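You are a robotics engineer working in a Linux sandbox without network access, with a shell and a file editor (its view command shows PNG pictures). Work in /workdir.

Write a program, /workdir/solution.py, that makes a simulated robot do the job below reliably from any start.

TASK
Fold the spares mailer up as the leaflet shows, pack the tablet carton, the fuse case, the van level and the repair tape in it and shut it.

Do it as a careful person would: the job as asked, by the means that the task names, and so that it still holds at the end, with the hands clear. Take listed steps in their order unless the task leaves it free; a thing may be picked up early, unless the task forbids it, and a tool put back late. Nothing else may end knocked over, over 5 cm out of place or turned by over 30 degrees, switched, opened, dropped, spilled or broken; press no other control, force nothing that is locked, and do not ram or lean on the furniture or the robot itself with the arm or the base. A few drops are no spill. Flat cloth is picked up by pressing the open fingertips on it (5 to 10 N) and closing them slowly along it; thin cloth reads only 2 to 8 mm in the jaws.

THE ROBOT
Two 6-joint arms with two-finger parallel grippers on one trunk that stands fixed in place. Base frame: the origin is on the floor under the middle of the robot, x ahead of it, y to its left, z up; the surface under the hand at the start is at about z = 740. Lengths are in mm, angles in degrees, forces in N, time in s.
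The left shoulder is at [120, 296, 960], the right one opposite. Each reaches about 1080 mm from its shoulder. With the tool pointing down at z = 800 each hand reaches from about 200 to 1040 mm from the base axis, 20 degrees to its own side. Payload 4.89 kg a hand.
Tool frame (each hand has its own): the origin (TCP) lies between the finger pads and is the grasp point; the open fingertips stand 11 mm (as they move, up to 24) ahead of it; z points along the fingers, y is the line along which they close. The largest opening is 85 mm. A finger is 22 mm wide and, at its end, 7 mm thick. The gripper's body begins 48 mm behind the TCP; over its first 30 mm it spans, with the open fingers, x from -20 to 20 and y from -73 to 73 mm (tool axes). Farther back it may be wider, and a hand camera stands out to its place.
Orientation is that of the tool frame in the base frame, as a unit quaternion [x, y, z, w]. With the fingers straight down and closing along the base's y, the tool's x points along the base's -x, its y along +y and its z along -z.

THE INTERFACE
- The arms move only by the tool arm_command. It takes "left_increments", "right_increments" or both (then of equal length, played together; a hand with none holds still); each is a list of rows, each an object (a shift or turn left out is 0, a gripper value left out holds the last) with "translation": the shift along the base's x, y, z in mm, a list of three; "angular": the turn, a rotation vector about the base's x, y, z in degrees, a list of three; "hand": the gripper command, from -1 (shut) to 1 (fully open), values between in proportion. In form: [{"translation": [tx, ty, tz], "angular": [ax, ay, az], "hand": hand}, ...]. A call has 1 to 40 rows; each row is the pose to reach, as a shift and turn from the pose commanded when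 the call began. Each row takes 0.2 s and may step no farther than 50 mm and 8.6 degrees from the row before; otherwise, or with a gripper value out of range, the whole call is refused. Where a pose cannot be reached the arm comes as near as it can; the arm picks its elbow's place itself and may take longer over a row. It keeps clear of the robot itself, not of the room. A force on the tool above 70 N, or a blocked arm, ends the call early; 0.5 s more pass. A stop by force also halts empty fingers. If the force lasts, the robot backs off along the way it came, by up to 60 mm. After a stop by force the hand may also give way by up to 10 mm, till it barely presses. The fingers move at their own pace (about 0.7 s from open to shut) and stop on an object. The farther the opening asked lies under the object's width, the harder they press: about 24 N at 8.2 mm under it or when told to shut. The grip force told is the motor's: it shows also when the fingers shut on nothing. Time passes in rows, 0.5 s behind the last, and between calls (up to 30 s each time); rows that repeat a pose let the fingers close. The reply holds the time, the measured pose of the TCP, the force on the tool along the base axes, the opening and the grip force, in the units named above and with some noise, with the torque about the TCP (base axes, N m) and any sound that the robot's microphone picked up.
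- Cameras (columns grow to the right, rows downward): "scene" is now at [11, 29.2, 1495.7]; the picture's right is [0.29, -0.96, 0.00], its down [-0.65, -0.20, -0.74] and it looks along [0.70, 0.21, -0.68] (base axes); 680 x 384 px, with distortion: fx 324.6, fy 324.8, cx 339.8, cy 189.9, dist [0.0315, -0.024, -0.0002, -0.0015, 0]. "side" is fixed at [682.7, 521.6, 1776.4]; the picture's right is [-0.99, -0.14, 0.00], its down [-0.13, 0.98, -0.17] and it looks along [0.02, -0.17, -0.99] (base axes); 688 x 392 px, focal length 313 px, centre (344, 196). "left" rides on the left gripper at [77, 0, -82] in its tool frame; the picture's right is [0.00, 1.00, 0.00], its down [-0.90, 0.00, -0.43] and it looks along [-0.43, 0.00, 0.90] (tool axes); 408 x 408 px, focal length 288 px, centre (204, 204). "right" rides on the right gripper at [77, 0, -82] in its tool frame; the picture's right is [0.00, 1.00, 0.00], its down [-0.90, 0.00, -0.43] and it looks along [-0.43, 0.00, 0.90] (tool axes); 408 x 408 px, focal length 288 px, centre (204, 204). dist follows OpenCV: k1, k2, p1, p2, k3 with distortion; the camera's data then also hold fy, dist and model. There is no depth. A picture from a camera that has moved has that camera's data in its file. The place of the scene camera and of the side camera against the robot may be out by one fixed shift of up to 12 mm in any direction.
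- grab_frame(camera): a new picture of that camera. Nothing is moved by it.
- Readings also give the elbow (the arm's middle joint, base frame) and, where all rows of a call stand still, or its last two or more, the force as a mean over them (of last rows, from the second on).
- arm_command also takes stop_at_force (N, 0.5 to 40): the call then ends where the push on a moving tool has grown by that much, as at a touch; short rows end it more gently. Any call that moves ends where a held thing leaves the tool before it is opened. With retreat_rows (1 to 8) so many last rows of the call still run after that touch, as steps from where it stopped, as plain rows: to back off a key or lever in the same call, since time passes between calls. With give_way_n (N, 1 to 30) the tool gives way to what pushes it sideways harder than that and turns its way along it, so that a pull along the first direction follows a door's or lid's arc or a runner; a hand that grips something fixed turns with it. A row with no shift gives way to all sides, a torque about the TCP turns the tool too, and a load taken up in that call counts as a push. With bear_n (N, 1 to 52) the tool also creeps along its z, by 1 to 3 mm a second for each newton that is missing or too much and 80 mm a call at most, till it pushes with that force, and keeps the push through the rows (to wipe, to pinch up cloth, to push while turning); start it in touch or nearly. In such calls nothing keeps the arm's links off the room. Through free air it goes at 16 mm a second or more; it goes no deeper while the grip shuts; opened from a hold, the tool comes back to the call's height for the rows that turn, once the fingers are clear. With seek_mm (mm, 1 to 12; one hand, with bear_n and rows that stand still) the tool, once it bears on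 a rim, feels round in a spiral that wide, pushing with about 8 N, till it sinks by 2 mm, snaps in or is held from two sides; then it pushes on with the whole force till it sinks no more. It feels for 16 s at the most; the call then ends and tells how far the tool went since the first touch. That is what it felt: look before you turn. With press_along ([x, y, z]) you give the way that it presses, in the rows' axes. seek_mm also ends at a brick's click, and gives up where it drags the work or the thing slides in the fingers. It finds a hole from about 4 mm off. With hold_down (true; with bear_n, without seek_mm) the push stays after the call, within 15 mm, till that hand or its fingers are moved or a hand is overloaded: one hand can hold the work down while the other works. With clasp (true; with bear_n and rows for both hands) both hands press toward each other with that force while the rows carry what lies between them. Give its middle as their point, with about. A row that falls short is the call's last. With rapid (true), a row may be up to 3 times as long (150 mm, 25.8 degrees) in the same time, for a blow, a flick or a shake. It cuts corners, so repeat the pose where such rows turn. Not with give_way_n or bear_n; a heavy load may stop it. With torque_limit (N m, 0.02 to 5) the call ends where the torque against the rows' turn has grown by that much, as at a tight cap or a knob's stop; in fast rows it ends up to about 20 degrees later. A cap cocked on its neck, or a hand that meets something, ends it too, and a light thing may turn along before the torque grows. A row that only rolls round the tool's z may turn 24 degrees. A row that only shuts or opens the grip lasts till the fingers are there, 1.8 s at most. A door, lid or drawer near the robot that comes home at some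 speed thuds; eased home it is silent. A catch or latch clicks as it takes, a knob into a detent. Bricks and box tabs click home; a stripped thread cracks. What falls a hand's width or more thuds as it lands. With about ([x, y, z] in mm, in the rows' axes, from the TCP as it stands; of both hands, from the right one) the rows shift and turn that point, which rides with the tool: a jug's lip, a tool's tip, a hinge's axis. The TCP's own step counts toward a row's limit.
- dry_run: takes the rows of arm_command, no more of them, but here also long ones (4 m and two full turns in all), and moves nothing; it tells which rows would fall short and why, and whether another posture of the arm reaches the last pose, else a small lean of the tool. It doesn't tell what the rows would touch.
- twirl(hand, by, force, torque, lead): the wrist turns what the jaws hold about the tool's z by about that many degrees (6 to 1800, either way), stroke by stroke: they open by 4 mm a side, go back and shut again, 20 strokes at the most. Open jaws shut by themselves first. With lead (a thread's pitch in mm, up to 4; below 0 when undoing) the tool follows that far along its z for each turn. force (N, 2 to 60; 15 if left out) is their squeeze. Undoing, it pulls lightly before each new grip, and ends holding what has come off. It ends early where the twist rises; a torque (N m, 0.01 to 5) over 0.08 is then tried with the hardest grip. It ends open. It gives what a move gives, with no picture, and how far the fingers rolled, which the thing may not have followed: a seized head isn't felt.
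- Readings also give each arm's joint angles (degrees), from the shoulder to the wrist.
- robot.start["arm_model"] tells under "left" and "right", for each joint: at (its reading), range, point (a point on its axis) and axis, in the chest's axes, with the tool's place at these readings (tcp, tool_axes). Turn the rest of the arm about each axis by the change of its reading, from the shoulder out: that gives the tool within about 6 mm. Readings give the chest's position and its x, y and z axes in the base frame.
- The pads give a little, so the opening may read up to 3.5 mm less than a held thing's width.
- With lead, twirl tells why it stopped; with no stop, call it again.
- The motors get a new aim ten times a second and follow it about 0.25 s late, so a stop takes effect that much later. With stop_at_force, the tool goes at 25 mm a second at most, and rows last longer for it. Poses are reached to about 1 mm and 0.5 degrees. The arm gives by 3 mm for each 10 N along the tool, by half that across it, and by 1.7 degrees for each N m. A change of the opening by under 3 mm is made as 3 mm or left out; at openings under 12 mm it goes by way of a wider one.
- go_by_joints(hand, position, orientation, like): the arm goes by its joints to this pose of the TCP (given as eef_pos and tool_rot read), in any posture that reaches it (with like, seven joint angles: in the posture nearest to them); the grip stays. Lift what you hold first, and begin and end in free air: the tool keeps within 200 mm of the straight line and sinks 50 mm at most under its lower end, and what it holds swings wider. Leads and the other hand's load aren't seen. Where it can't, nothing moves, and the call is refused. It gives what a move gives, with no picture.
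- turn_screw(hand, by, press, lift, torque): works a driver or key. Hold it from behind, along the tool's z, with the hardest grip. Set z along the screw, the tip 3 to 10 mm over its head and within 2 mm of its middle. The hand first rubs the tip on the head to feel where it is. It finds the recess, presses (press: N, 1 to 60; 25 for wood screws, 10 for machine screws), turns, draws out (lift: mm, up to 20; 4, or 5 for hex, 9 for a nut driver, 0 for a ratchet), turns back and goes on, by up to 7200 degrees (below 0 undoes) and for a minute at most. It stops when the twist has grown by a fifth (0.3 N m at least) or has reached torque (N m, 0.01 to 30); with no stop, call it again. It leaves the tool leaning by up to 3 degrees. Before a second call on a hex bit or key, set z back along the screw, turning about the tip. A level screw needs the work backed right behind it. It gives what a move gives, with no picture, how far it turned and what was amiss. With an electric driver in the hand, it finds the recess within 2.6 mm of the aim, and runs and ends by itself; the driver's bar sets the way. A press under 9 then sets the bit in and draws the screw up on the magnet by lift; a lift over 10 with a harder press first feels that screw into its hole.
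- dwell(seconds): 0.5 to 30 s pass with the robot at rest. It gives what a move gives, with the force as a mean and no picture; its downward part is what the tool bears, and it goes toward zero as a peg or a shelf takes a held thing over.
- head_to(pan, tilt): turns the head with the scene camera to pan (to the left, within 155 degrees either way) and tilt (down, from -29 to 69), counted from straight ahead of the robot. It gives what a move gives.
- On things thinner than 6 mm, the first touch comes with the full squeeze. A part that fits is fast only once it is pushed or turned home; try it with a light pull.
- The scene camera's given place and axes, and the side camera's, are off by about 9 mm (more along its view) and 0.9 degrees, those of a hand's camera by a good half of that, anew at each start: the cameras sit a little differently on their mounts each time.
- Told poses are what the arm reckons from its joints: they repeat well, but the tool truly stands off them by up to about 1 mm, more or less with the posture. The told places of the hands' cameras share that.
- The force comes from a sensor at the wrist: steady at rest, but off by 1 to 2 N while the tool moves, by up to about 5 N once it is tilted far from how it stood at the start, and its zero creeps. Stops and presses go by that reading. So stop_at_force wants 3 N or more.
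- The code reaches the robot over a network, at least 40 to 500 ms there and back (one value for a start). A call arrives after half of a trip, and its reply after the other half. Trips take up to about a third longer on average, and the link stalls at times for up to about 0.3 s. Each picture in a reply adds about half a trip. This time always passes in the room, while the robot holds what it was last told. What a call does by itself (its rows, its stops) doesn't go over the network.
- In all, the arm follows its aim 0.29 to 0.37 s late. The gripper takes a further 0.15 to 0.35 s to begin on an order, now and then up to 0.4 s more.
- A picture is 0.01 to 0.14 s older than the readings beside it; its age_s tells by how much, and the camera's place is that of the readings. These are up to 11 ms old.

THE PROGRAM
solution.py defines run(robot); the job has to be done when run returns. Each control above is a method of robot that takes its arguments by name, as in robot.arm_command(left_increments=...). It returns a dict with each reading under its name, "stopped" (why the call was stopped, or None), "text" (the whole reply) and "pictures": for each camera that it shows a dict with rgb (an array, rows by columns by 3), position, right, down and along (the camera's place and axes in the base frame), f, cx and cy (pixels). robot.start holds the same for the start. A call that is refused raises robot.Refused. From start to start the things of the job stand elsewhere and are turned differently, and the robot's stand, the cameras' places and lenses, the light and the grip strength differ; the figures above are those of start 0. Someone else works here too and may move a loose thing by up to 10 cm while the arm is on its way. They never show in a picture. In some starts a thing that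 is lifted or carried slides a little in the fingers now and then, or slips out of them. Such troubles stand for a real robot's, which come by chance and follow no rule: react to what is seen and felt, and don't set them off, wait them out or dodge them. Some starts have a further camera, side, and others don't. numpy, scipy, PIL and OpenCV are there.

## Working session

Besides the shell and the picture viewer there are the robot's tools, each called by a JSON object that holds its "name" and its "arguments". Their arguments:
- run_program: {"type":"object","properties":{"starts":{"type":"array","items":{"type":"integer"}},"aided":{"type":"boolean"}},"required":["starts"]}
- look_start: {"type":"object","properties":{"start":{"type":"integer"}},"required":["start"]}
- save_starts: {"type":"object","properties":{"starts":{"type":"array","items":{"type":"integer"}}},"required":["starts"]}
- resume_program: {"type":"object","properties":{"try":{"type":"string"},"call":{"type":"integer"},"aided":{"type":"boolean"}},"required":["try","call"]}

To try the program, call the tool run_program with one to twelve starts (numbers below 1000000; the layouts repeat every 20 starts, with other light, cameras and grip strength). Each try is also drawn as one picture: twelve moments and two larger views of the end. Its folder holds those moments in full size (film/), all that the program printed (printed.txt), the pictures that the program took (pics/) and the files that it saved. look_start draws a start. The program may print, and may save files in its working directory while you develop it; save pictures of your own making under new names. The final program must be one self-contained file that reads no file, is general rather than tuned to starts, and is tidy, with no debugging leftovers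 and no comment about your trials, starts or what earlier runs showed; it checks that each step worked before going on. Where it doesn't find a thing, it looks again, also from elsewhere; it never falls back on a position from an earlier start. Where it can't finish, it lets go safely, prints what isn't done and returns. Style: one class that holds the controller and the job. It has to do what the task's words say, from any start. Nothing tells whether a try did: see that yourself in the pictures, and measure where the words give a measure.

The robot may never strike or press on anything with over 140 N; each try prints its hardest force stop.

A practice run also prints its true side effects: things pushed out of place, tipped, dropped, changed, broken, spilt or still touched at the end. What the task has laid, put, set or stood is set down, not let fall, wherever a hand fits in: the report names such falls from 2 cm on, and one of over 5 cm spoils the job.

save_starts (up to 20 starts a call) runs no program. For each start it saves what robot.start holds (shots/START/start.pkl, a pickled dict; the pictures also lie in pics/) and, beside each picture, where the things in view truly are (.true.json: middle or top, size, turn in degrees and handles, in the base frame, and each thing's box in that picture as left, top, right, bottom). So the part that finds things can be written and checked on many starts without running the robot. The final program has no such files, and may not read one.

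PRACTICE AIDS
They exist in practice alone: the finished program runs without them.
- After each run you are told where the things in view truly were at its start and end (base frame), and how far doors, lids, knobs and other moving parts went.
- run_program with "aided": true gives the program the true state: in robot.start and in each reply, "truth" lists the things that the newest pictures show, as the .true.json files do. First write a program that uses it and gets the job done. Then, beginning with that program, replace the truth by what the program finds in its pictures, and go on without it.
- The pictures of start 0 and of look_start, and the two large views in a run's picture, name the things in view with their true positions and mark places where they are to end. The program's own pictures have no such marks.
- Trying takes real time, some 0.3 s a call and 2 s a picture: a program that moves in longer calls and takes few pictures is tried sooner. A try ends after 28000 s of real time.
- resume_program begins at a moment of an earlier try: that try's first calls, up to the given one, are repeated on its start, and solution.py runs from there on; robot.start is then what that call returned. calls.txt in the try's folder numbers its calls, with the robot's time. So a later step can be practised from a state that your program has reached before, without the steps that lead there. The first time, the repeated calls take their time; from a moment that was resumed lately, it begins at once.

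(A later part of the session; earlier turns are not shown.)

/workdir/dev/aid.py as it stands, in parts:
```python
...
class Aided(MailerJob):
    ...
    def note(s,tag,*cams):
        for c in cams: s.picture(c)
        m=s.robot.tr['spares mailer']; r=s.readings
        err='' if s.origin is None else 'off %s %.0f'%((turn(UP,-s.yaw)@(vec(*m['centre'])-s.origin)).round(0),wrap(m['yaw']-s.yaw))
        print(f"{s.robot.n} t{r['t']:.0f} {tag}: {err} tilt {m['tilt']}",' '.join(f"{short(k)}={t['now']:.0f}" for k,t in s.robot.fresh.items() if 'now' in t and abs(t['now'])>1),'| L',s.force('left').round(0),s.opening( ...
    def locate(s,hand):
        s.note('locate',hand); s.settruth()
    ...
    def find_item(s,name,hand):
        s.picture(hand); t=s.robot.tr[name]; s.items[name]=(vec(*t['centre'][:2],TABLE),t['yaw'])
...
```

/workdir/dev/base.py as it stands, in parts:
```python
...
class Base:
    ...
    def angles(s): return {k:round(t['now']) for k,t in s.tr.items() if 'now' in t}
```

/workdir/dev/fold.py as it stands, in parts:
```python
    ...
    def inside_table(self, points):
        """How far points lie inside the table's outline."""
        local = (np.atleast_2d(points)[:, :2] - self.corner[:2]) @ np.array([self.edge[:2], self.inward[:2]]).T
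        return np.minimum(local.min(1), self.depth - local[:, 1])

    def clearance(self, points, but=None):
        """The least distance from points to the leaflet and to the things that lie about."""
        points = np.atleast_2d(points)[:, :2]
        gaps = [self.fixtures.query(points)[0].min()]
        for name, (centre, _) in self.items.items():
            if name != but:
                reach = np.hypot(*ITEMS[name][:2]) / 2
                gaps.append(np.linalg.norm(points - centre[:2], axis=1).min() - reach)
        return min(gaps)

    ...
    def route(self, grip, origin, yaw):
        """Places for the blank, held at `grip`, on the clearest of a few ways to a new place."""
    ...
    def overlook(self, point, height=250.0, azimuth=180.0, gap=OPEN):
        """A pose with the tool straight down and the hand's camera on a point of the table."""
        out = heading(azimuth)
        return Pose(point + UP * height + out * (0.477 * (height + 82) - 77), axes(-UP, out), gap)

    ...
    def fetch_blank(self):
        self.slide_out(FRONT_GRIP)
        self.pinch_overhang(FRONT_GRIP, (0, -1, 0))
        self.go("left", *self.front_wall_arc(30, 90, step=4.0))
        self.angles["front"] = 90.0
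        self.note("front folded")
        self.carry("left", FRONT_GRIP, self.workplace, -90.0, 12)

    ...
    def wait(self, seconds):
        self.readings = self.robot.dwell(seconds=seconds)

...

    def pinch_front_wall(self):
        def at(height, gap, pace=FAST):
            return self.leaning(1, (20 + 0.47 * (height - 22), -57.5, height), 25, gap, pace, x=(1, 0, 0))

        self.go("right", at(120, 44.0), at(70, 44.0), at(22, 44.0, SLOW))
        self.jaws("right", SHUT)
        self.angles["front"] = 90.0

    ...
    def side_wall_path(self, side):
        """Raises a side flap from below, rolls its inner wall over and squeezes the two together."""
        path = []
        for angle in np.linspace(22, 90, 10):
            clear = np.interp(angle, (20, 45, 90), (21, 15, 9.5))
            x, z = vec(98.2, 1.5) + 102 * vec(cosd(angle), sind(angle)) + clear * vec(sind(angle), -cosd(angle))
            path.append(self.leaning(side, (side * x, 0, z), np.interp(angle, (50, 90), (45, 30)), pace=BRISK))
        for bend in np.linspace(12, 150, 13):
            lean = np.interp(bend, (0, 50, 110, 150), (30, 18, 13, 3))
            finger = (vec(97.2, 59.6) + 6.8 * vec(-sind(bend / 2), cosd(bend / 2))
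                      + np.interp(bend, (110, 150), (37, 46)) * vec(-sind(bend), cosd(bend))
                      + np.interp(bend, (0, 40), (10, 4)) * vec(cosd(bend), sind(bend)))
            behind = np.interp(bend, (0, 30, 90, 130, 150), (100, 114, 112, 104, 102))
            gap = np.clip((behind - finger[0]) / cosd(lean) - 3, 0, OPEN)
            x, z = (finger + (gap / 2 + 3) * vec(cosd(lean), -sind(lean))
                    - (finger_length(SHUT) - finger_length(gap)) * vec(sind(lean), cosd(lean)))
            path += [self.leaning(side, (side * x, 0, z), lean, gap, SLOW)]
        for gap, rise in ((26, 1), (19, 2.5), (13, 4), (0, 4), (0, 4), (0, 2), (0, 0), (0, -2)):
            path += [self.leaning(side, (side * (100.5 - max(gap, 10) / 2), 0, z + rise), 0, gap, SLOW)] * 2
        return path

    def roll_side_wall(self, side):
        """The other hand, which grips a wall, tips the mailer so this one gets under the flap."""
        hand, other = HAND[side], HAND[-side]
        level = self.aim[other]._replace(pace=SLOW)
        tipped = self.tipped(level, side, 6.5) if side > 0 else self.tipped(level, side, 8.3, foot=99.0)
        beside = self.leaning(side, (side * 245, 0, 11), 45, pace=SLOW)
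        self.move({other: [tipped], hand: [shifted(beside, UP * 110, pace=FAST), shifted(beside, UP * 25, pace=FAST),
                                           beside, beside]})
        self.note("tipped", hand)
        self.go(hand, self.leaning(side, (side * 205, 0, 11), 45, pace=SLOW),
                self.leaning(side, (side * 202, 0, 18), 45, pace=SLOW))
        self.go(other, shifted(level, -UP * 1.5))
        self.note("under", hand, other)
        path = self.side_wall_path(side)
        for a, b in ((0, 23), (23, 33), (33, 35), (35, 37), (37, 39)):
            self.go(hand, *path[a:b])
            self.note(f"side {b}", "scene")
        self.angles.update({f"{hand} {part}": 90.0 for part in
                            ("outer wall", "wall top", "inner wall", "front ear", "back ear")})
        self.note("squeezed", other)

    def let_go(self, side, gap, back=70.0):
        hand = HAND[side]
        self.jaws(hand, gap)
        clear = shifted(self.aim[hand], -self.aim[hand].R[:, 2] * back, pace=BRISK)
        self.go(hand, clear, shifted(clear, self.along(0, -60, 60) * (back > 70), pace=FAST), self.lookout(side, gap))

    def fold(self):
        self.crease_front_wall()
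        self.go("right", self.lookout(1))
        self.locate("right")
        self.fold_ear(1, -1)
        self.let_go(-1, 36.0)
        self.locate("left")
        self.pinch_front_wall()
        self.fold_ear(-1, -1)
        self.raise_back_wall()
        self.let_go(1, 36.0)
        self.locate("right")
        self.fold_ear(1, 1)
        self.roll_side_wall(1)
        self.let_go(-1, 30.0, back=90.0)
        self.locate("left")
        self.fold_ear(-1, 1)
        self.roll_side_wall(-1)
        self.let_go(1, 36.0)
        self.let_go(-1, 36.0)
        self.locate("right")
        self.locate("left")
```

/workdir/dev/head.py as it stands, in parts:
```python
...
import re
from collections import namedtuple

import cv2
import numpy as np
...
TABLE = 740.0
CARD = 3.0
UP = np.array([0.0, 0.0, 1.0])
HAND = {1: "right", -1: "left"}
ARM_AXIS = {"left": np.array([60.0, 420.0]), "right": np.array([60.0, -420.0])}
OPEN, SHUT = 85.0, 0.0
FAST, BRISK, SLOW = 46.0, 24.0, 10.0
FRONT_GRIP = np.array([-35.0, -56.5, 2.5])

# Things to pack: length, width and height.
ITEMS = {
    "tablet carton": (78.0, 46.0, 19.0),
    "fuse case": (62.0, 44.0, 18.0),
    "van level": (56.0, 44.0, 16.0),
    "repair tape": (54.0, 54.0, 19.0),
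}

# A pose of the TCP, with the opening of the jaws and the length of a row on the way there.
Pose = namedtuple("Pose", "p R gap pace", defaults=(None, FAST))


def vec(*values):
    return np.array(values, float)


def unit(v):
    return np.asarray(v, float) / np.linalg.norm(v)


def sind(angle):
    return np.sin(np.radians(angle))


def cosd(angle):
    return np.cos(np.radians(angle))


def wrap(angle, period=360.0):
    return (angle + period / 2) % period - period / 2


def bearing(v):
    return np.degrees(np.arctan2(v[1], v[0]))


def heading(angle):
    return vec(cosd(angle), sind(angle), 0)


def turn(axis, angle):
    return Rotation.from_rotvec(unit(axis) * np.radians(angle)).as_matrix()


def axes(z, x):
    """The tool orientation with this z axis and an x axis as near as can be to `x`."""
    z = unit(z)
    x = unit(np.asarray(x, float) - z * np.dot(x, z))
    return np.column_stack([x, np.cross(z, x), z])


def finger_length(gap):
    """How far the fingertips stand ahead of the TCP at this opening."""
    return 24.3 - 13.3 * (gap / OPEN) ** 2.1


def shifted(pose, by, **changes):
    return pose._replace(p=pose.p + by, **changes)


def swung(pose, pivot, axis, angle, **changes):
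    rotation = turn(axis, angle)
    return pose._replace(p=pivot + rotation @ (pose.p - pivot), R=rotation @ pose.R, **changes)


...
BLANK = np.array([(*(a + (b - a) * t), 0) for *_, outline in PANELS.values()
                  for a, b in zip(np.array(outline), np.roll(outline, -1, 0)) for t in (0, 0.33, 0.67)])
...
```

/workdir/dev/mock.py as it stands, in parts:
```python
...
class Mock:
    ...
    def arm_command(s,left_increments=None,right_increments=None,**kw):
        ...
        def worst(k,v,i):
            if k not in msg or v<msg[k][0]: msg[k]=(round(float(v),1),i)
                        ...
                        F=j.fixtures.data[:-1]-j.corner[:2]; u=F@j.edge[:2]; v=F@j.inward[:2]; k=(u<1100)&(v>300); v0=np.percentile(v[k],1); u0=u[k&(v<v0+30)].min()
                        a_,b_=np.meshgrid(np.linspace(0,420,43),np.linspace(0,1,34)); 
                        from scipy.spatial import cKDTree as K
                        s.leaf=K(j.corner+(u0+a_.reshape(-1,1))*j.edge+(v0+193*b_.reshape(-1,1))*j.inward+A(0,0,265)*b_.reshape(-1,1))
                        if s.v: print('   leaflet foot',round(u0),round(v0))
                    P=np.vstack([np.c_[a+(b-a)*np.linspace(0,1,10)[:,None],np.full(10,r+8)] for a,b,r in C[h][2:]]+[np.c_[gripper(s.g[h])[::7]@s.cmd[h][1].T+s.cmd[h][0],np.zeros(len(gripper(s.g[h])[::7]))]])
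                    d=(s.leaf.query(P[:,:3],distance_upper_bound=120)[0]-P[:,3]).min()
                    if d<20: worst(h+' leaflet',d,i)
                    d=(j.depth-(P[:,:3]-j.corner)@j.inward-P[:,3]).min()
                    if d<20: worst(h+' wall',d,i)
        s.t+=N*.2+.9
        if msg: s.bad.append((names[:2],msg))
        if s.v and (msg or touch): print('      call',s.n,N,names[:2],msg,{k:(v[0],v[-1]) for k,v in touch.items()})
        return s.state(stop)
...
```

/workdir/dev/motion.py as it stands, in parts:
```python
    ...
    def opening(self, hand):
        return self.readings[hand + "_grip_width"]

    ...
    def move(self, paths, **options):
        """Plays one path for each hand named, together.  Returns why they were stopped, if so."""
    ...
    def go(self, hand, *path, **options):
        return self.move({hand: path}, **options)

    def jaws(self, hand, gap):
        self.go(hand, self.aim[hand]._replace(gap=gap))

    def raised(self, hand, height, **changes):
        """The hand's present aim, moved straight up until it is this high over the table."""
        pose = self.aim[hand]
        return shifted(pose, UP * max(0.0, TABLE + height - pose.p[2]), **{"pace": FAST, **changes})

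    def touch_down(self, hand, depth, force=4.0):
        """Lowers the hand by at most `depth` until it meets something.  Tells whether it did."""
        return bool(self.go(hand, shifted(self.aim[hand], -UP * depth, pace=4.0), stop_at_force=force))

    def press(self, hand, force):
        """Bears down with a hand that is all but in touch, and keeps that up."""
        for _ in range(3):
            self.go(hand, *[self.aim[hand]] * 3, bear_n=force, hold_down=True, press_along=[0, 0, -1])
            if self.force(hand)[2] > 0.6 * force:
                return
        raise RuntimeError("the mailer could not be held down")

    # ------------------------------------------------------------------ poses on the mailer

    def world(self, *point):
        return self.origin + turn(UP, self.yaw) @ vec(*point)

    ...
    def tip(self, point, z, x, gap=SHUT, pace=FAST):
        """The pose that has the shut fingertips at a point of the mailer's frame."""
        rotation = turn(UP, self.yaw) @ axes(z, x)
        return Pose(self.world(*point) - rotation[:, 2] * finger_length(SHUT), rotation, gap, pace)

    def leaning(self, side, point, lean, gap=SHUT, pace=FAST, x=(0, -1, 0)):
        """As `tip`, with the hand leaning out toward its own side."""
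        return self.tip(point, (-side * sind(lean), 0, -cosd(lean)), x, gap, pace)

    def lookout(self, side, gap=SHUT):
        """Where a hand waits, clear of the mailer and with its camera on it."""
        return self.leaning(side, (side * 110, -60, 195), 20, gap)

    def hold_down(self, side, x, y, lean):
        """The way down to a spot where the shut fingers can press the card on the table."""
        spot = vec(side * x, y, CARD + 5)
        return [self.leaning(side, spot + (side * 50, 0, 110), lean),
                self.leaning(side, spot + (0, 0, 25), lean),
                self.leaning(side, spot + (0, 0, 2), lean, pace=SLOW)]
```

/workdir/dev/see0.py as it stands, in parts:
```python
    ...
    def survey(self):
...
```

```bash
cd /workdir/dev; cat > pack.py <<'E'
    # ------------------------------------------------------------------ handling the things

    @staticmethod
    def spare_reach(hand, pose):
        """How far the arm is from being stretched straight in this pose."""
        wrist = pose.p - 242 * pose.R[:, 2] - vec(*ARM_AXIS[hand], 960)
        offset = np.degrees(np.arcsin(min(1, 127 / np.hypot(*wrist[:2]))))
        out = heading(bearing(wrist) + (offset if hand == "left" else -offset))
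        joint = wrist - 100 * unit(np.cross(pose.R[:, 2], np.cross(UP, out)))
        return 817 - np.hypot(joint @ out, joint[2])

    def plan_grasp(self, name, hand):
        """The plainest grasp of a thing within the hand's reach, or None."""
        centre, yaw = self.items[name]
        length, width, height = ITEMS[name]
        home = bearing(ARM_AXIS[hand] - centre[:2])
        round_one = length == width
        options = []
        for quarter, skew, tilt, off_centre in product(range(4), (0, -10, 10, -20, 20, -30, 30),
                                                       (0, 12, 22, 30, 37, 43), (0, 1)):
            along, span = (width, length) if quarter % 2 else (length, width)
            square = (home if round_one else yaw) + 90 * quarter
            gap = span if round_one else span / cosd(skew) + 22 * abs(sind(skew) / cosd(skew))
            out = heading(square + skew)
            if gap > 69 or abs(wrap(square + skew - home)) > 105 or (round_one and off_centre):
                continue
            rotation = axes(-out * sind(tilt) - UP * cosd(tilt), out)
            tips = (centre + heading(square) * off_centre * (along / 2 - 17)
                    + UP * max(height - 12, 4 + 11 * sind(tilt)))
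            pose = Pose(tips - rotation[:, 2] * finger_length(span), rotation, min(OPEN, gap + 26))
            if min(self.spare_reach(hand, shifted(pose, UP * rise)) for rise in (0, 40)) > 7:
                fingers = [tips + rotation[:, 1] * way * (pose.gap / 2 + 7) + out * back
                           for way in (-1, 1) for back in (-8, 8, 8 + tilt / 2)]
                crowding = max(0, 16 - self.clearance(fingers, name))
                cost = tilt + (0.1 if round_one else 1.5) * abs(skew) + 6 * off_centre + 30 * (quarter % 2) + 8 * crowding
                upright = tilt == 0 and quarter % 2 == 0 and not off_centre
                options.append((cost, Grasp(pose, span, upright, 90 * quarter + skew)))
        return min(options, key=lambda option: option[0])[1] if options else None

    def look_at_item(self, name, hand):
        centre = self.items[name][0]
        out = unit(vec(*(ARM_AXIS[hand] - centre[:2]), 0))
        for slant in range(0, 45, 4):
            pose = swung(self.overlook(centre, 130, bearing(out)), centre, np.cross(UP, out), slant)
            pose = shifted(pose, UP * max(0, TABLE + 130 - pose.p[2]))
            if self.spare_reach(hand, pose) > 15:
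                break
        self.travel(hand, pose)
        self.find_item(name, hand)

    def travel(self, hand, goal, height=None):
        """Goes up, across and down to a pose, high enough to pass over the mailer as it stands."""
        height = height or (265.0 if self.angles["back"] else 150.0)
        start = self.aim[hand]
        way = [shifted(pose, UP * max(0.0, TABLE + height - pose.p[2]), pace=FAST) for pose in (start, goal)]
        for i, pose in enumerate(way):
            while self.spare_reach(hand, pose) < 10:
                pose = shifted(pose, 10 * unit(vec(*(ARM_AXIS[hand] - pose.p[:2]), 0)))
            way[i] = pose
        self.go(hand, *way, goal)

    def pick(self, name, hand):
        """Takes a thing up.  Returns the grasp."""
        self.look_at_item(name, hand)
        grasp = self.plan_grasp(name, hand)
        near = shifted(grasp.pose, UP * 22 - grasp.pose.R[:, 2] * 10)
        self.go(hand, shifted(near, -near.R[:, 2] * 50), near, near, grasp.pose._replace(pace=SLOW))
        self.jaws(hand, grasp.span - 12)
        self.go(hand, shifted(self.aim[hand], UP * 25, pace=SLOW))
        self.note("picked " + name)
        return grasp

    def put(self, name, hand, grasp, place, azimuth, play=20.0):
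        """Sets the thing in the hand down with its middle over `place` and the camera toward `azimuth`."""
        centre, yaw = self.items[name]
        swing = azimuth - bearing(grasp.pose.R[:, 0])
        goal = shifted(swung(grasp.pose, centre, UP, swing), place - centre, gap=None)
        self.travel(hand, shifted(goal, UP * 75))
        self.go(hand, shifted(goal, UP * 20, pace=BRISK), shifted(goal, UP * 5, pace=SLOW))
        self.touch_down(hand, 9, 3.0)
        self.note("set " + name)
        self.jaws(hand, grasp.span + play)
        self.go(hand, shifted(self.aim[hand], UP * 30, pace=SLOW), shifted(self.aim[hand], UP * 75 - goal.R[:, 2] * 20))
        self.items[name] = (vec(*place[:2], TABLE), azimuth - grasp.twist + 10 * round(wrap(grasp.twist, 90) / 10))

    def free_spot(self, name, hand):
        """A place in easy reach where neither the blank nor a hand at work will pass."""
        lanes = [(side * x, y, 0) for side in HAND for x in (270, 320, 370) for y in (-40, 40)]
        busy = [self.workplace + np.vstack([BLANK, lanes]) @ turn(UP, -90).T]
        busy += [p + BLANK @ turn(UP, a).T for p, a in self.route(vec(0, 0, 0), self.workplace, -90.0)]
        busy = cKDTree(np.vstack(busy + [self.origin + BLANK @ turn(UP, self.yaw).T])[:, :2])
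        places = [vec(x, y, TABLE) for x in range(340, 900, 20) for y in range(-500, 700, 20)]
        places = [p for p in places if 330 < np.linalg.norm(p[:2] - ARM_AXIS[hand]) < 800
                  and (p[1] - self.workplace[1]) * ARM_AXIS[hand][1] > 0
                  and (p - self.corner) @ self.inward < self.depth - 190
                  and self.inside_table(p)[0] > 60 and self.fixtures.query(p[:2])[0] > 110]
        return max(places, key=lambda p: min(busy.query(p[:2])[0], 90) + 1.5 * min(self.clearance(p, name), 80)
                   - 0.05 * np.linalg.norm(p - self.workplace))

    def set_aside(self, name, hand):
        place = self.free_spot(name, hand)
        grasp = self.pick(name, hand)
        self.put(name, hand, grasp, place, bearing(ARM_AXIS[hand] - place[:2]))

    def stow(self, name, hand):
        """Puts a thing in its place in the mailer."""
        grasp = self.pick(name, hand)
        self.put(name, hand, grasp, self.world(*STOWAGE[name]), self.yaw - 90, play=7.0)
        self.note("stowed " + name, hand)

    def rest_pose(self, side):
        return self.leaning(side, (side * 270, -70, 230), 15)

    def pack(self):
        for name in ITEMS:
            side = -1 if (self.items[name][0] - self.origin) @ self.along(1, 0, 0) < 0 else 1
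            self.go(HAND[-side], self.raised(HAND[-side], 200), self.rest_pose(-side))
            self.stow(name, HAND[side])

E
cat > shut.py <<'E'
    # ------------------------------------------------------------------ shutting

    def flap_roll(self, crease, flat, lean_to, tilt, deepest):
        """The way of a hand that folds a flap of the upright lid forward and squeezes it against the lid.

        `flat` is the way the flap points at first; the hand leans by `tilt` toward `lean_to`.
        """
        flat, lean_to, forward = vec(*flat), vec(*lean_to), vec(0, -1, 0)
        z = -flat * cosd(tilt) - lean_to * sind(tilt)
        x = lean_to * cosd(tilt) - flat * sind(tilt)
        path = []
        for angle in np.linspace(-30, deepest, 21):
            clear = 1.5 + max(13.5 * cosd(angle) - 7 * sind(angle), 6.3 * cosd(angle), 0)
            ahead, out = 30 * sind(angle) - clear * cosd(angle), 30 * cosd(angle) + clear * sind(angle)
            gap = max(ahead + np.interp(angle, (110, 145), (17, 1.5)), 14 if angle < 90 else 0)
            tips = vec(*crease) + flat * out + forward * (ahead - gap / 2) - x * 11 * (tilt > 0)
            path.append(self.open_tips(tips, z, x, gap, SLOW))
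        return path

    def crease_flap(self, hand, path):
        self.go(hand, shifted(path[0], -path[0].R[:, 2] * 70, pace=FAST), path[0]._replace(pace=BRISK), *path[1:8])
        self.note("flap begun", "scene")
        self.go(hand, *path[8:14])
        self.note("flap half", "scene")
        self.go(hand, *path[14:])
        self.wait(4)
        self.note("flap squeezed", "scene")
        back = [pose._replace(pace=BRISK) for pose in path[-3:10:-2]]
        self.go(hand, *back, shifted(back[-1], -back[-1].R[:, 2] * 60))
        self.note("flap free", "scene")

    def fold_tuck_flap(self):
        """The left hand holds the lid by its edge while the right one creases the tuck flap."""
        def at(back, gap, pace=FAST):
            z = vec(cosd(25), 0, -sind(25))
            return self.tip(vec(-77, LID_PLANE, 138) - z * back, z, UP, gap, pace)

        self.move({"right": [self.lookout(1)], "left": [self.leaning(-1, (-200, 0, 210), 45, 60.0), at(100, 60.0), at(0, 60.0, BRISK)]})
        self.jaws("left", SHUT)
        self.note("lid pinched", "scene", "right")
        path = self.flap_roll((-35, LID_PLANE, 169.2), UP, (1, 0, 0), 0, 170)
        self.go("right", self.leaning(1, (60, -20, 270), 0, x=(1, -1, 0)))
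        self.crease_flap("right", path)
        self.go("right", shifted(self.aim["right"], self.along(60, -90, 0), pace=FAST))

    def fold_wing(self, side):
        hand = HAND[side]
        path = self.flap_roll((side * 87, LID_PLANE, 106), (side, 0, 0), UP, 45, 158)
        self.go(hand, self.leaning(side, (side * 200, 30, 190), 45, x=(side, 0, 1)))
        self.crease_flap(hand, path)
        self.angles[hand + " wing"] = 92.0

    def lid_pose(self, elevation, lean, gap, pace=BRISK):
        """The right hand with one finger on the lid, near its edge, and the other before the tuck flap."""
        outward, normal = vec(0, -cosd(elevation), sind(elevation)), vec(0, sind(elevation), cosd(elevation))
        touch = vec(0, 59, 59.8) + 84 * outward + 1.5 * normal
        return self.open_tips(touch - gap / 2 * vec(0, cosd(lean), sind(lean)), (0, sind(lean), -cosd(lean)), (1, 0, 0), gap, pace)

    def shut_lid(self):
        """Brings the lid down with the tuck flap held in, so that it passes behind the front wall."""
        wide = shifted(self.lid_pose(92, -30, 66.0), self.along(0, 10, -3))
        self.go("right", self.leaning(1, (120, 40, 260), 20, x=(1, 0, 0)), shifted(wide, -wide.R[:, 2] * 70, pace=FAST),
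                wide, wide, self.lid_pose(90, -28, 34.0, SLOW))
        self.note("straddled", "scene", "left")
        for a, b in ((85, 70), (65, 50), (45, 35), (31, 22)):
            self.go("right", *[self.lid_pose(e, 62 - e, 34.0, SLOW) for e in np.linspace(a, b, 4)])
            self.note(f"lid {b}", "scene", "left")
        self.go("right", *[self.lid_pose(21, lean, gap, SLOW) for lean, gap in ((30, 40.0), (20, 50.0), (10, 60.0), (0, 66.0))],
                *[self.lid_pose(e, 0, 66.0, 5.0) for e in (14, 8, 3)])
        self.note("lid down", "scene", "left")
        self.touch_down("right", 12, 15.0)
        self.wait(3)
        self.note("lid pressed", "scene", "left")
        self.go("right", shifted(self.aim["right"], UP * 30, pace=SLOW), self.lookout(1))
        self.note("released", "scene", "left")
        self.wait(20)
        self.note("later", "scene", "left", "right")

    def shut(self):
        self.fold_tuck_flap()
        self.pinch_front_wall(1, 30.0, 5)
        self.go("right", shifted(self.aim["right"], -UP * 5, pace=SLOW))
        self.jaws("left", 60.0)
        self.go("left", shifted(self.aim["left"], -self.aim["left"].R[:, 2] * 100))
        self.fold_wing(-1)
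        self.go("left", self.lookout(-1))
        self.let_go(1, 30.0)
        self.locate("right")
        self.pinch_front_wall(-1, 30.0, 5)
        self.go("left", shifted(self.aim["left"], -UP * 5, pace=SLOW))
        self.fold_wing(1)
        self.let_go(-1, 30.0)
        self.go("left", self.rest_pose(-1))
        self.locate("left")
        self.shut_lid()

E
python3 - <<'E'
s=open('head.py').read()
s=s.replace('from collections import namedtuple\n','from collections import namedtuple\nfrom itertools import product\n')
s=s.replace('''FRONT_GRIP = np.array([-35.0, -56.5, 2.5])
''','''FRONT_GRIP = np.array([-35.0, -56.5, 2.5])
LID_PLANE = 62.0
''')
s=s.replace('''# A pose of the TCP,''','''# Where each is set down in the mailer: two layers of two.
STOWAGE = {
    "tablet carton": (-32.0, 7.0, CARD),
    "fuse case": (32.0, 7.0, CARD),
    "van level": (-32.0, 7.0, CARD + 19),
    "repair tape": (32.0, 7.0, CARD + 18),
}

# A pose of the TCP,''')
s=s.replace('''defaults=(None, FAST))
''','''defaults=(None, FAST))
# A hold on a thing: the width between the pads, whether it suits packing, and the hand's turn against the thing.
Grasp = namedtuple("Grasp", "pose span upright twist")
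''')
open('head.py','w').write(s)
s=open('motion.py').read()
s=s.replace('''    def leaning(''','''    def open_tips(self, point, z, x, gap, pace=FAST):
        """The pose that has this point midway between the fingertips, as they stand at this opening."""
        return self.tip(vec(*point) + unit(z) * (finger_length(SHUT) - finger_length(gap)), z, x, gap, pace)

    def leaning(''')
s=s[:s.index('    def hold_down')]
s=s[:s.index('    def press(')]+s[s.index('    # ------------------------------------------------------------------ poses on the mailer'):]
s=s.replace("pace=4.0), stop_at_force=force","pace=3.0), stop_at_force=force")
open('motion.py','w').write(s)
s=open('fold.py').read()
s=s.replace('''        for name, (centre, _) in self.items.items():
            if name != but:
                reach = np.hypot(*ITEMS[name][:2]) / 2
                gaps.append(np.linalg.norm(points - centre[:2], axis=1).min() - reach)
''','''        for name, (centre, yaw) in self.items.items():
            if name != but:
                beyond = abs((points - centre[:2]) @ turn(UP, yaw)[:2, :2]) - vec(*ITEMS[name][:2]) / 2
                gaps.append((np.hypot(*np.maximum(beyond, 0).T) + np.minimum(beyond.max(1), 0)).min())
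''')
s=s.replace('''    def pinch_front_wall(self):
        def at(height, gap, pace=FAST):
            return self.leaning(1, (20 + 0.47 * (height - 22), -57.5, height), 25, gap, pace, x=(1, 0, 0))

        self.go("right", at(120, 44.0), at(70, 44.0), at(22, 44.0, SLOW))
        self.jaws("right", SHUT)
''','''    def pinch_front_wall(self, side, gap, lean):
        grip = self.leaning(side, (side * 20, -57.5, 22 if lean > 10 else 31), lean, gap, SLOW, x=(side, 0, 0))
        self.go(HAND[side], *[shifted(grip, -grip.R[:, 2] * back, pace=FAST) for back in (110, 50)], grip)
        self.jaws(HAND[side], SHUT)
''')
s=s.replace('''((26, 1), (19, 2.5), (13, 4), (0, 4), (0, 4), (0, 2), (0, 0), (0, -2))''','''((26, 1), (19, 2.5), (13, 3), (0, 1), (0, -2), (0, -5), (0, -8), (0, -11), (0, -3))''')
s=s.replace('''((0, 23), (23, 33), (33, 35), (35, 37), (37, 39))''','''((0, 23), (23, 33), (33, 37), (37, 39), (39, 41))''')
s=s.replace('''        self.pinch_front_wall()
''','''        self.bring_nearer()
        self.locate("right")
        self.pinch_front_wall(1, 44.0, 25)
''')
s=s.replace('''    def fold(self):''','''    def bring_nearer(self):
        self.go("right", self.rest_pose(1))
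        for name in sorted(("tablet carton", "fuse case"), key=lambda n: np.linalg.norm(self.items[n][0][:2] - ARM_AXIS["left"])):
            self.set_aside(name, "left")
        self.travel("left", self.lookout(-1))
        self.go("right", self.lookout(1))

    def fold(self):''')
s=s.rstrip('\n')+'\n\n'
open('fold.py','w').write(s)
s=open('mock.py').read()
s=s.replace('''                    d=(j.depth''','''                    if j.origin is not None and j.angles['back']:
                        Q=np.vstack([np.c_[a+(b-a)*np.linspace(0,1,10)[:,None],np.full(10,r+5)] for a,b,r in C[h][1:]]); L=(Q[:,:3]-j.origin)@rz(j.yaw)
                        d=min((np.linalg.norm(np.maximum(abs(L-c)-e,0),axis=1)-Q[:,3]).min() for c,e in((A(0,65,110),A(84,10,111)),(A(0,62,110),A(135,8,53)),(A(0,0,30),A(100,58,30))))
                        if d<20: worst(h+' armbox',d,i)
                    d=(j.depth''')
open('mock.py','w').write(s)
E
cat > mk.sh <<'E'
#!/bin/bash
cd /workdir/dev; cat head.py motion.py see0.py fold.py pack.py shut.py aid.py "$1" > ../solution.py
E
cat > r1.py <<'E'
def run(robot):
    j=Aided(robot); j.survey()
    j.set_aside('van level','right'); j.set_aside('repair tape','right')
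    j.go('right',j.raised('right',200),Pose(j.workplace+vec(60,-260,230),axes(-UP,(-1,0,0)),SHUT))
    j.go('left',j.overlook(j.world(0,40,0))); j.locate('left')
    j.fetch_blank()
    j.note('carried')
    j.fold()
    j.pack()
    j.move({'left':[j.raised('left',200),j.lookout(-1)],'right':[j.raised('right',200),j.lookout(1)]}); j.locate('left')
    j.shut()
E
./mk.sh r1.py; python3 mock.py 2 4 2>&1 | cut -c1-230 | grep -v "roll_side\|fold_ear\|crease_front\|raise_back"
```

```text
== start 4
table [206.6 270.9 740. ] 0.5 824.0 work [460.  70. 740.]
   leaflet foot 678 389
      call 2 13 ['travel:623', 'look_at_item:611'] {'right trunk': (39.9, 6)} {}
      call 6 18 ['travel:623', 'put:641'] {'right trunk': (52.5, 10)} {}
   STOP 11 stopped in row 1: touch
   STOP 21 stopped in row 1: touch
      call 23 2 ['touch_down:219', 'slide_out:375'] {'left table': (1.5, 1)} {'l:base': (0, 1)}
   STOP 27 stopped in row 2: touch
      call 24 26 ['slide_out:377', 'fetch_blank:407'] {'left table': (1.5, 25)} {'l:base': (0, 15), 'l:front': (13, 25)}
      call 27 1 ['pinch_overhang:399', 'fetch_blank:408'] {} {'l:front': (0, 0)}
      call 29 27 ['carry:361', 'fetch_blank:412'] {} {'l:front': (24, 26)}
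   STOP 51 stopped in row 1: touch
      call 52 5 ['put:642', 'set_aside:666'] {} {'l:front': (1, 4)}
      call 53 1 ['touch_down:219', 'put:643'] {} {'l:base': (0, 0), 'l:front': (0, 0)}
   STOP 61 stopped in row 1: touch
      call 54 1 ['put:645', 'set_aside:666'] {} {'l:front': (0, 0)}
      call 55 5 ['put:646', 'set_aside:666'] {} {'l:front': (0, 2)}
      call 59 1 ['pinch_front_wall:450', 'fold:548'] {} {'r:front': (0, 0)}
      call 67 1 ['let_go:528', 'fold:551'] {'left armbox': (10.8, 0)} {}
      call 68 15 ['let_go:530', 'fold:551'] {'left armbox': (10.8, 0)} {}
      call 79 1 ['let_go:528', 'fold:555'] {'left armbox': (10.8, 0), 'right armbox': (7.0, 0)} {}
      call 80 19 ['let_go:530', 'fold:555'] {'right armbox': (7.0, 0)} {}
      call 91 1 ['let_go:528', 'fold:559'] {'left armbox': (7.0, 0), 'right armbox': (7.0, 0)} {}
      call 92 7 ['let_go:530', 'fold:559'] {'left armbox': (7.0, 6), 'right armbox': (7.0, 0)} {}
      call 93 1 ['let_go:528', 'fold:560'] {'left armbox': (7.0, 0)} {}
      call 94 7 ['let_go:530', 'fold:560'] {'left armbox': (7.0, 0)} {}
      call 97 8 ['pick:630', 'stow:670'] {'left armbox': (7.0, 7)} {'l:lid': (0, 7), 'l:tuck': (0, 1), 'l:front': (7, 7), 'l:back': (7, 7)}
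      call 98 1 ['pick:631', 'stow:670'] {'left armbox': (7.0, 0)} {'l:base': (0, 0), 'l:lid': (0, 0)}
      call 99 3 ['pick:632', 'stow:670'] {'left armbox': (7.0, 2)} {'l:lid': (0, 2)}
      call 100 14 ['travel:623', 'put:641'] {'left armbox': (1.0, 13), 'left trunk': (43.9, 7)} {'l:lid': (0, 0), 'l:tuck': (0, 1)}
      call 101 5 ['put:642', 'stow:671'] {'left armbox': (-0.0, 4)} {}
      call 102 1 ['touch_down:219', 'put:643'] {'left armbox': (0.0, 0)} {}
   STOP 114 stopped in row 1: touch
      call 103 1 ['put:645', 'stow:671'] {'left armbox': (0.0, 0)} {'l:topL': (0, 0), 'l:inL': (0, 0)}
      call 104 5 ['put:646', 'stow:671'] {'left armbox': (-0.0, 2)} {}
      call 105 2 ['pack:680'] {'left armbox': (1.5, 1)} {}
      call 110 18 ['travel:623', 'put:641'] {'left trunk': (75.0, 13), 'left armbox': (1.0, 17)} {}
      call 111 5 ['put:642', 'stow:671'] {'left armbox': (-0.0, 4)} {}
      call 112 1 ['touch_down:219', 'put:643'] {'left armbox': (0.0, 0)} {}
   STOP 125 stopped in row 1: touch
      call 113 1 ['put:645', 'stow:671'] {'left armbox': (0.0, 0)} {'l:topR': (0, 0), 'l:inR': (0, 0)}
      call 114 5 ['put:646', 'stow:671'] {'left armbox': (-0.0, 0)} {}
      call 115 10 ['pack:680'] {'left armbox': (17.1, 0), 'left trunk': (67.7, 2)} {}
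      call 120 17 ['travel:623', 'put:641'] {'right trunk': (22.5, 8), 'right armbox': (1.0, 16)} {}
      call 121 5 ['put:642', 'stow:671'] {'right armbox': (0.0, 3)} {}
      call 122 1 ['touch_down:219', 'put:643'] {'right armbox': (0.0, 0)} {}
   STOP 136 stopped in row 1: touch
      call 123 1 ['put:645', 'stow:671'] {'right armbox': (0.0, 0)} {}
      call 124 5 ['put:646', 'stow:671'] {'right armbox': (0.0, 0)} {}
      call 125 2 ['pack:680'] {'right armbox': (6.2, 0)} {}
      call 130 20 ['travel:623', 'put:641'] {'right armbox': (1.0, 19)} {}
      call 131 5 ['put:642', 'stow:671'] {'right armbox': (0.0, 3)} {}
      call 132 1 ['touch_down:219', 'put:643'] {'right armbox': (0.0, 0)} {}
   STOP 147 stopped in row 1: touch
      call 133 1 ['put:645', 'stow:671'] {'right armbox': (0.0, 0)} {}
      call 134 5 ['put:646', 'stow:671'] {'right armbox': (0.0, 0)} {}
      call 135 5 [] {'right trunk': (54.8, 3)} {}
      call 136 21 ['fold_tuck_flap:720', 'shut:762'] {'left armbox': (14.2, 20)} {}
      call 137 1 ['fold_tuck_flap:721', 'shut:762'] {'left armbox': (14.2, 0)} {'l:lid': (0, 0), 'l:wingL': (0, 0)}
      call 138 6 ['fold_tuck_flap:724', 'shut:762'] {'left armbox': (14.2, 5), 'right trunk': (32.0, 1)} {}
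      call 139 16 ['crease_flap:703', 'fold_tuck_flap:725'] {'left armbox': (14.2, 15)} {'r:tuck': (12, 14)}
      call 140 6 ['crease_flap:705', 'fold_tuck_flap:725'] {'left armbox': (14.2, 5), 'right armbox': (18.0, 5)} {}
      call 141 7 ['crease_flap:707', 'fold_tuck_flap:725'] {'left armbox': (14.2, 6), 'right armbox': (-3.9, 6)} {'r:tuck': (4, 6), 'r:lid': (6, 6)}
      call 142 7 ['crease_flap:711', 'fold_tuck_flap:725'] {'left armbox': (14.2, 6), 'right armbox': (-0.2, 0)} {'r:tuck': (0, 0)}
      call 143 3 ['fold_tuck_flap:726', 'shut:762'] {'left armbox': (14.2, 2)} {}
      call 144 9 ['pinch_front_wall:449', 'shut:763'] {'left armbox': (14.2, 8)} {}
      call 145 1 ['pinch_front_wall:450', 'shut:763'] {'left armbox': (14.2, 0)} {'r:front': (0, 0)}
      call 146 1 ['shut:764'] {'left armbox': (14.2, 0)} {'r:front': (0, 0)}
      call 147 1 ['shut:765'] {'left armbox': (14.2, 0)} {}
      call 150 32 ['crease_flap:703', 'fold_wing:732'] {} {'l:wingL': (24, 31)}
      call 151 6 ['crease_flap:705', 'fold_wing:732'] {'left armbox': (2.7, 5)} {}
      call 152 7 ['crease_flap:707', 'fold_wing:732'] {'left armbox': (-16.5, 6)} {'l:wingL': (1, 6)}
      call 153 7 ['crease_flap:711', 'fold_wing:732'] {'left armbox': (-13.3, 0)} {'l:wingL': (0, 1)}
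      call 156 15 ['let_go:530', 'shut:769'] {'right trunk': (50.9, 11)} {}
      call 158 1 ['pinch_front_wall:450', 'shut:771'] {} {'l:front': (0, 0)}
      call 159 1 ['shut:772'] {} {'l:front': (0, 0)}
      call 161 32 ['crease_flap:703', 'fold_wing:732'] {} {'r:wingR': (24, 31)}
      call 162 6 ['crease_flap:705', 'fold_wing:732'] {'right armbox': (2.7, 5)} {}
      call 163 7 ['crease_flap:707', 'fold_wing:732'] {'right armbox': (-16.5, 6)} {'r:wingR': (1, 6)}
      call 164 7 ['crease_flap:711', 'fold_wing:732'] {'right armbox': (-13.3, 0)} {'r:wingR': (0, 1)}
      call 168 32 ['shut_lid:744', 'shut:777'] {'right armbox': (-0.5, 29)} {'r:tuck': (29, 31), 'r:lid': (31, 31)}
      call 169 8 ['shut_lid:748', 'shut:777'] {'right armbox': (-4.2, 2)} {'r:lid': (0, 6), 'r:tuck': (0, 7)}
      call 170 8 ['shut_lid:748', 'shut:777'] {'right armbox': (4.4, 0)} {'r:tuck': (0, 4)}
   STOP 192 stopped in row 2: touch
      call 175 15 ['shut_lid:756', 'shut:777'] {'right trunk': (56.3, 11)} {}
calls 175 t 523
```

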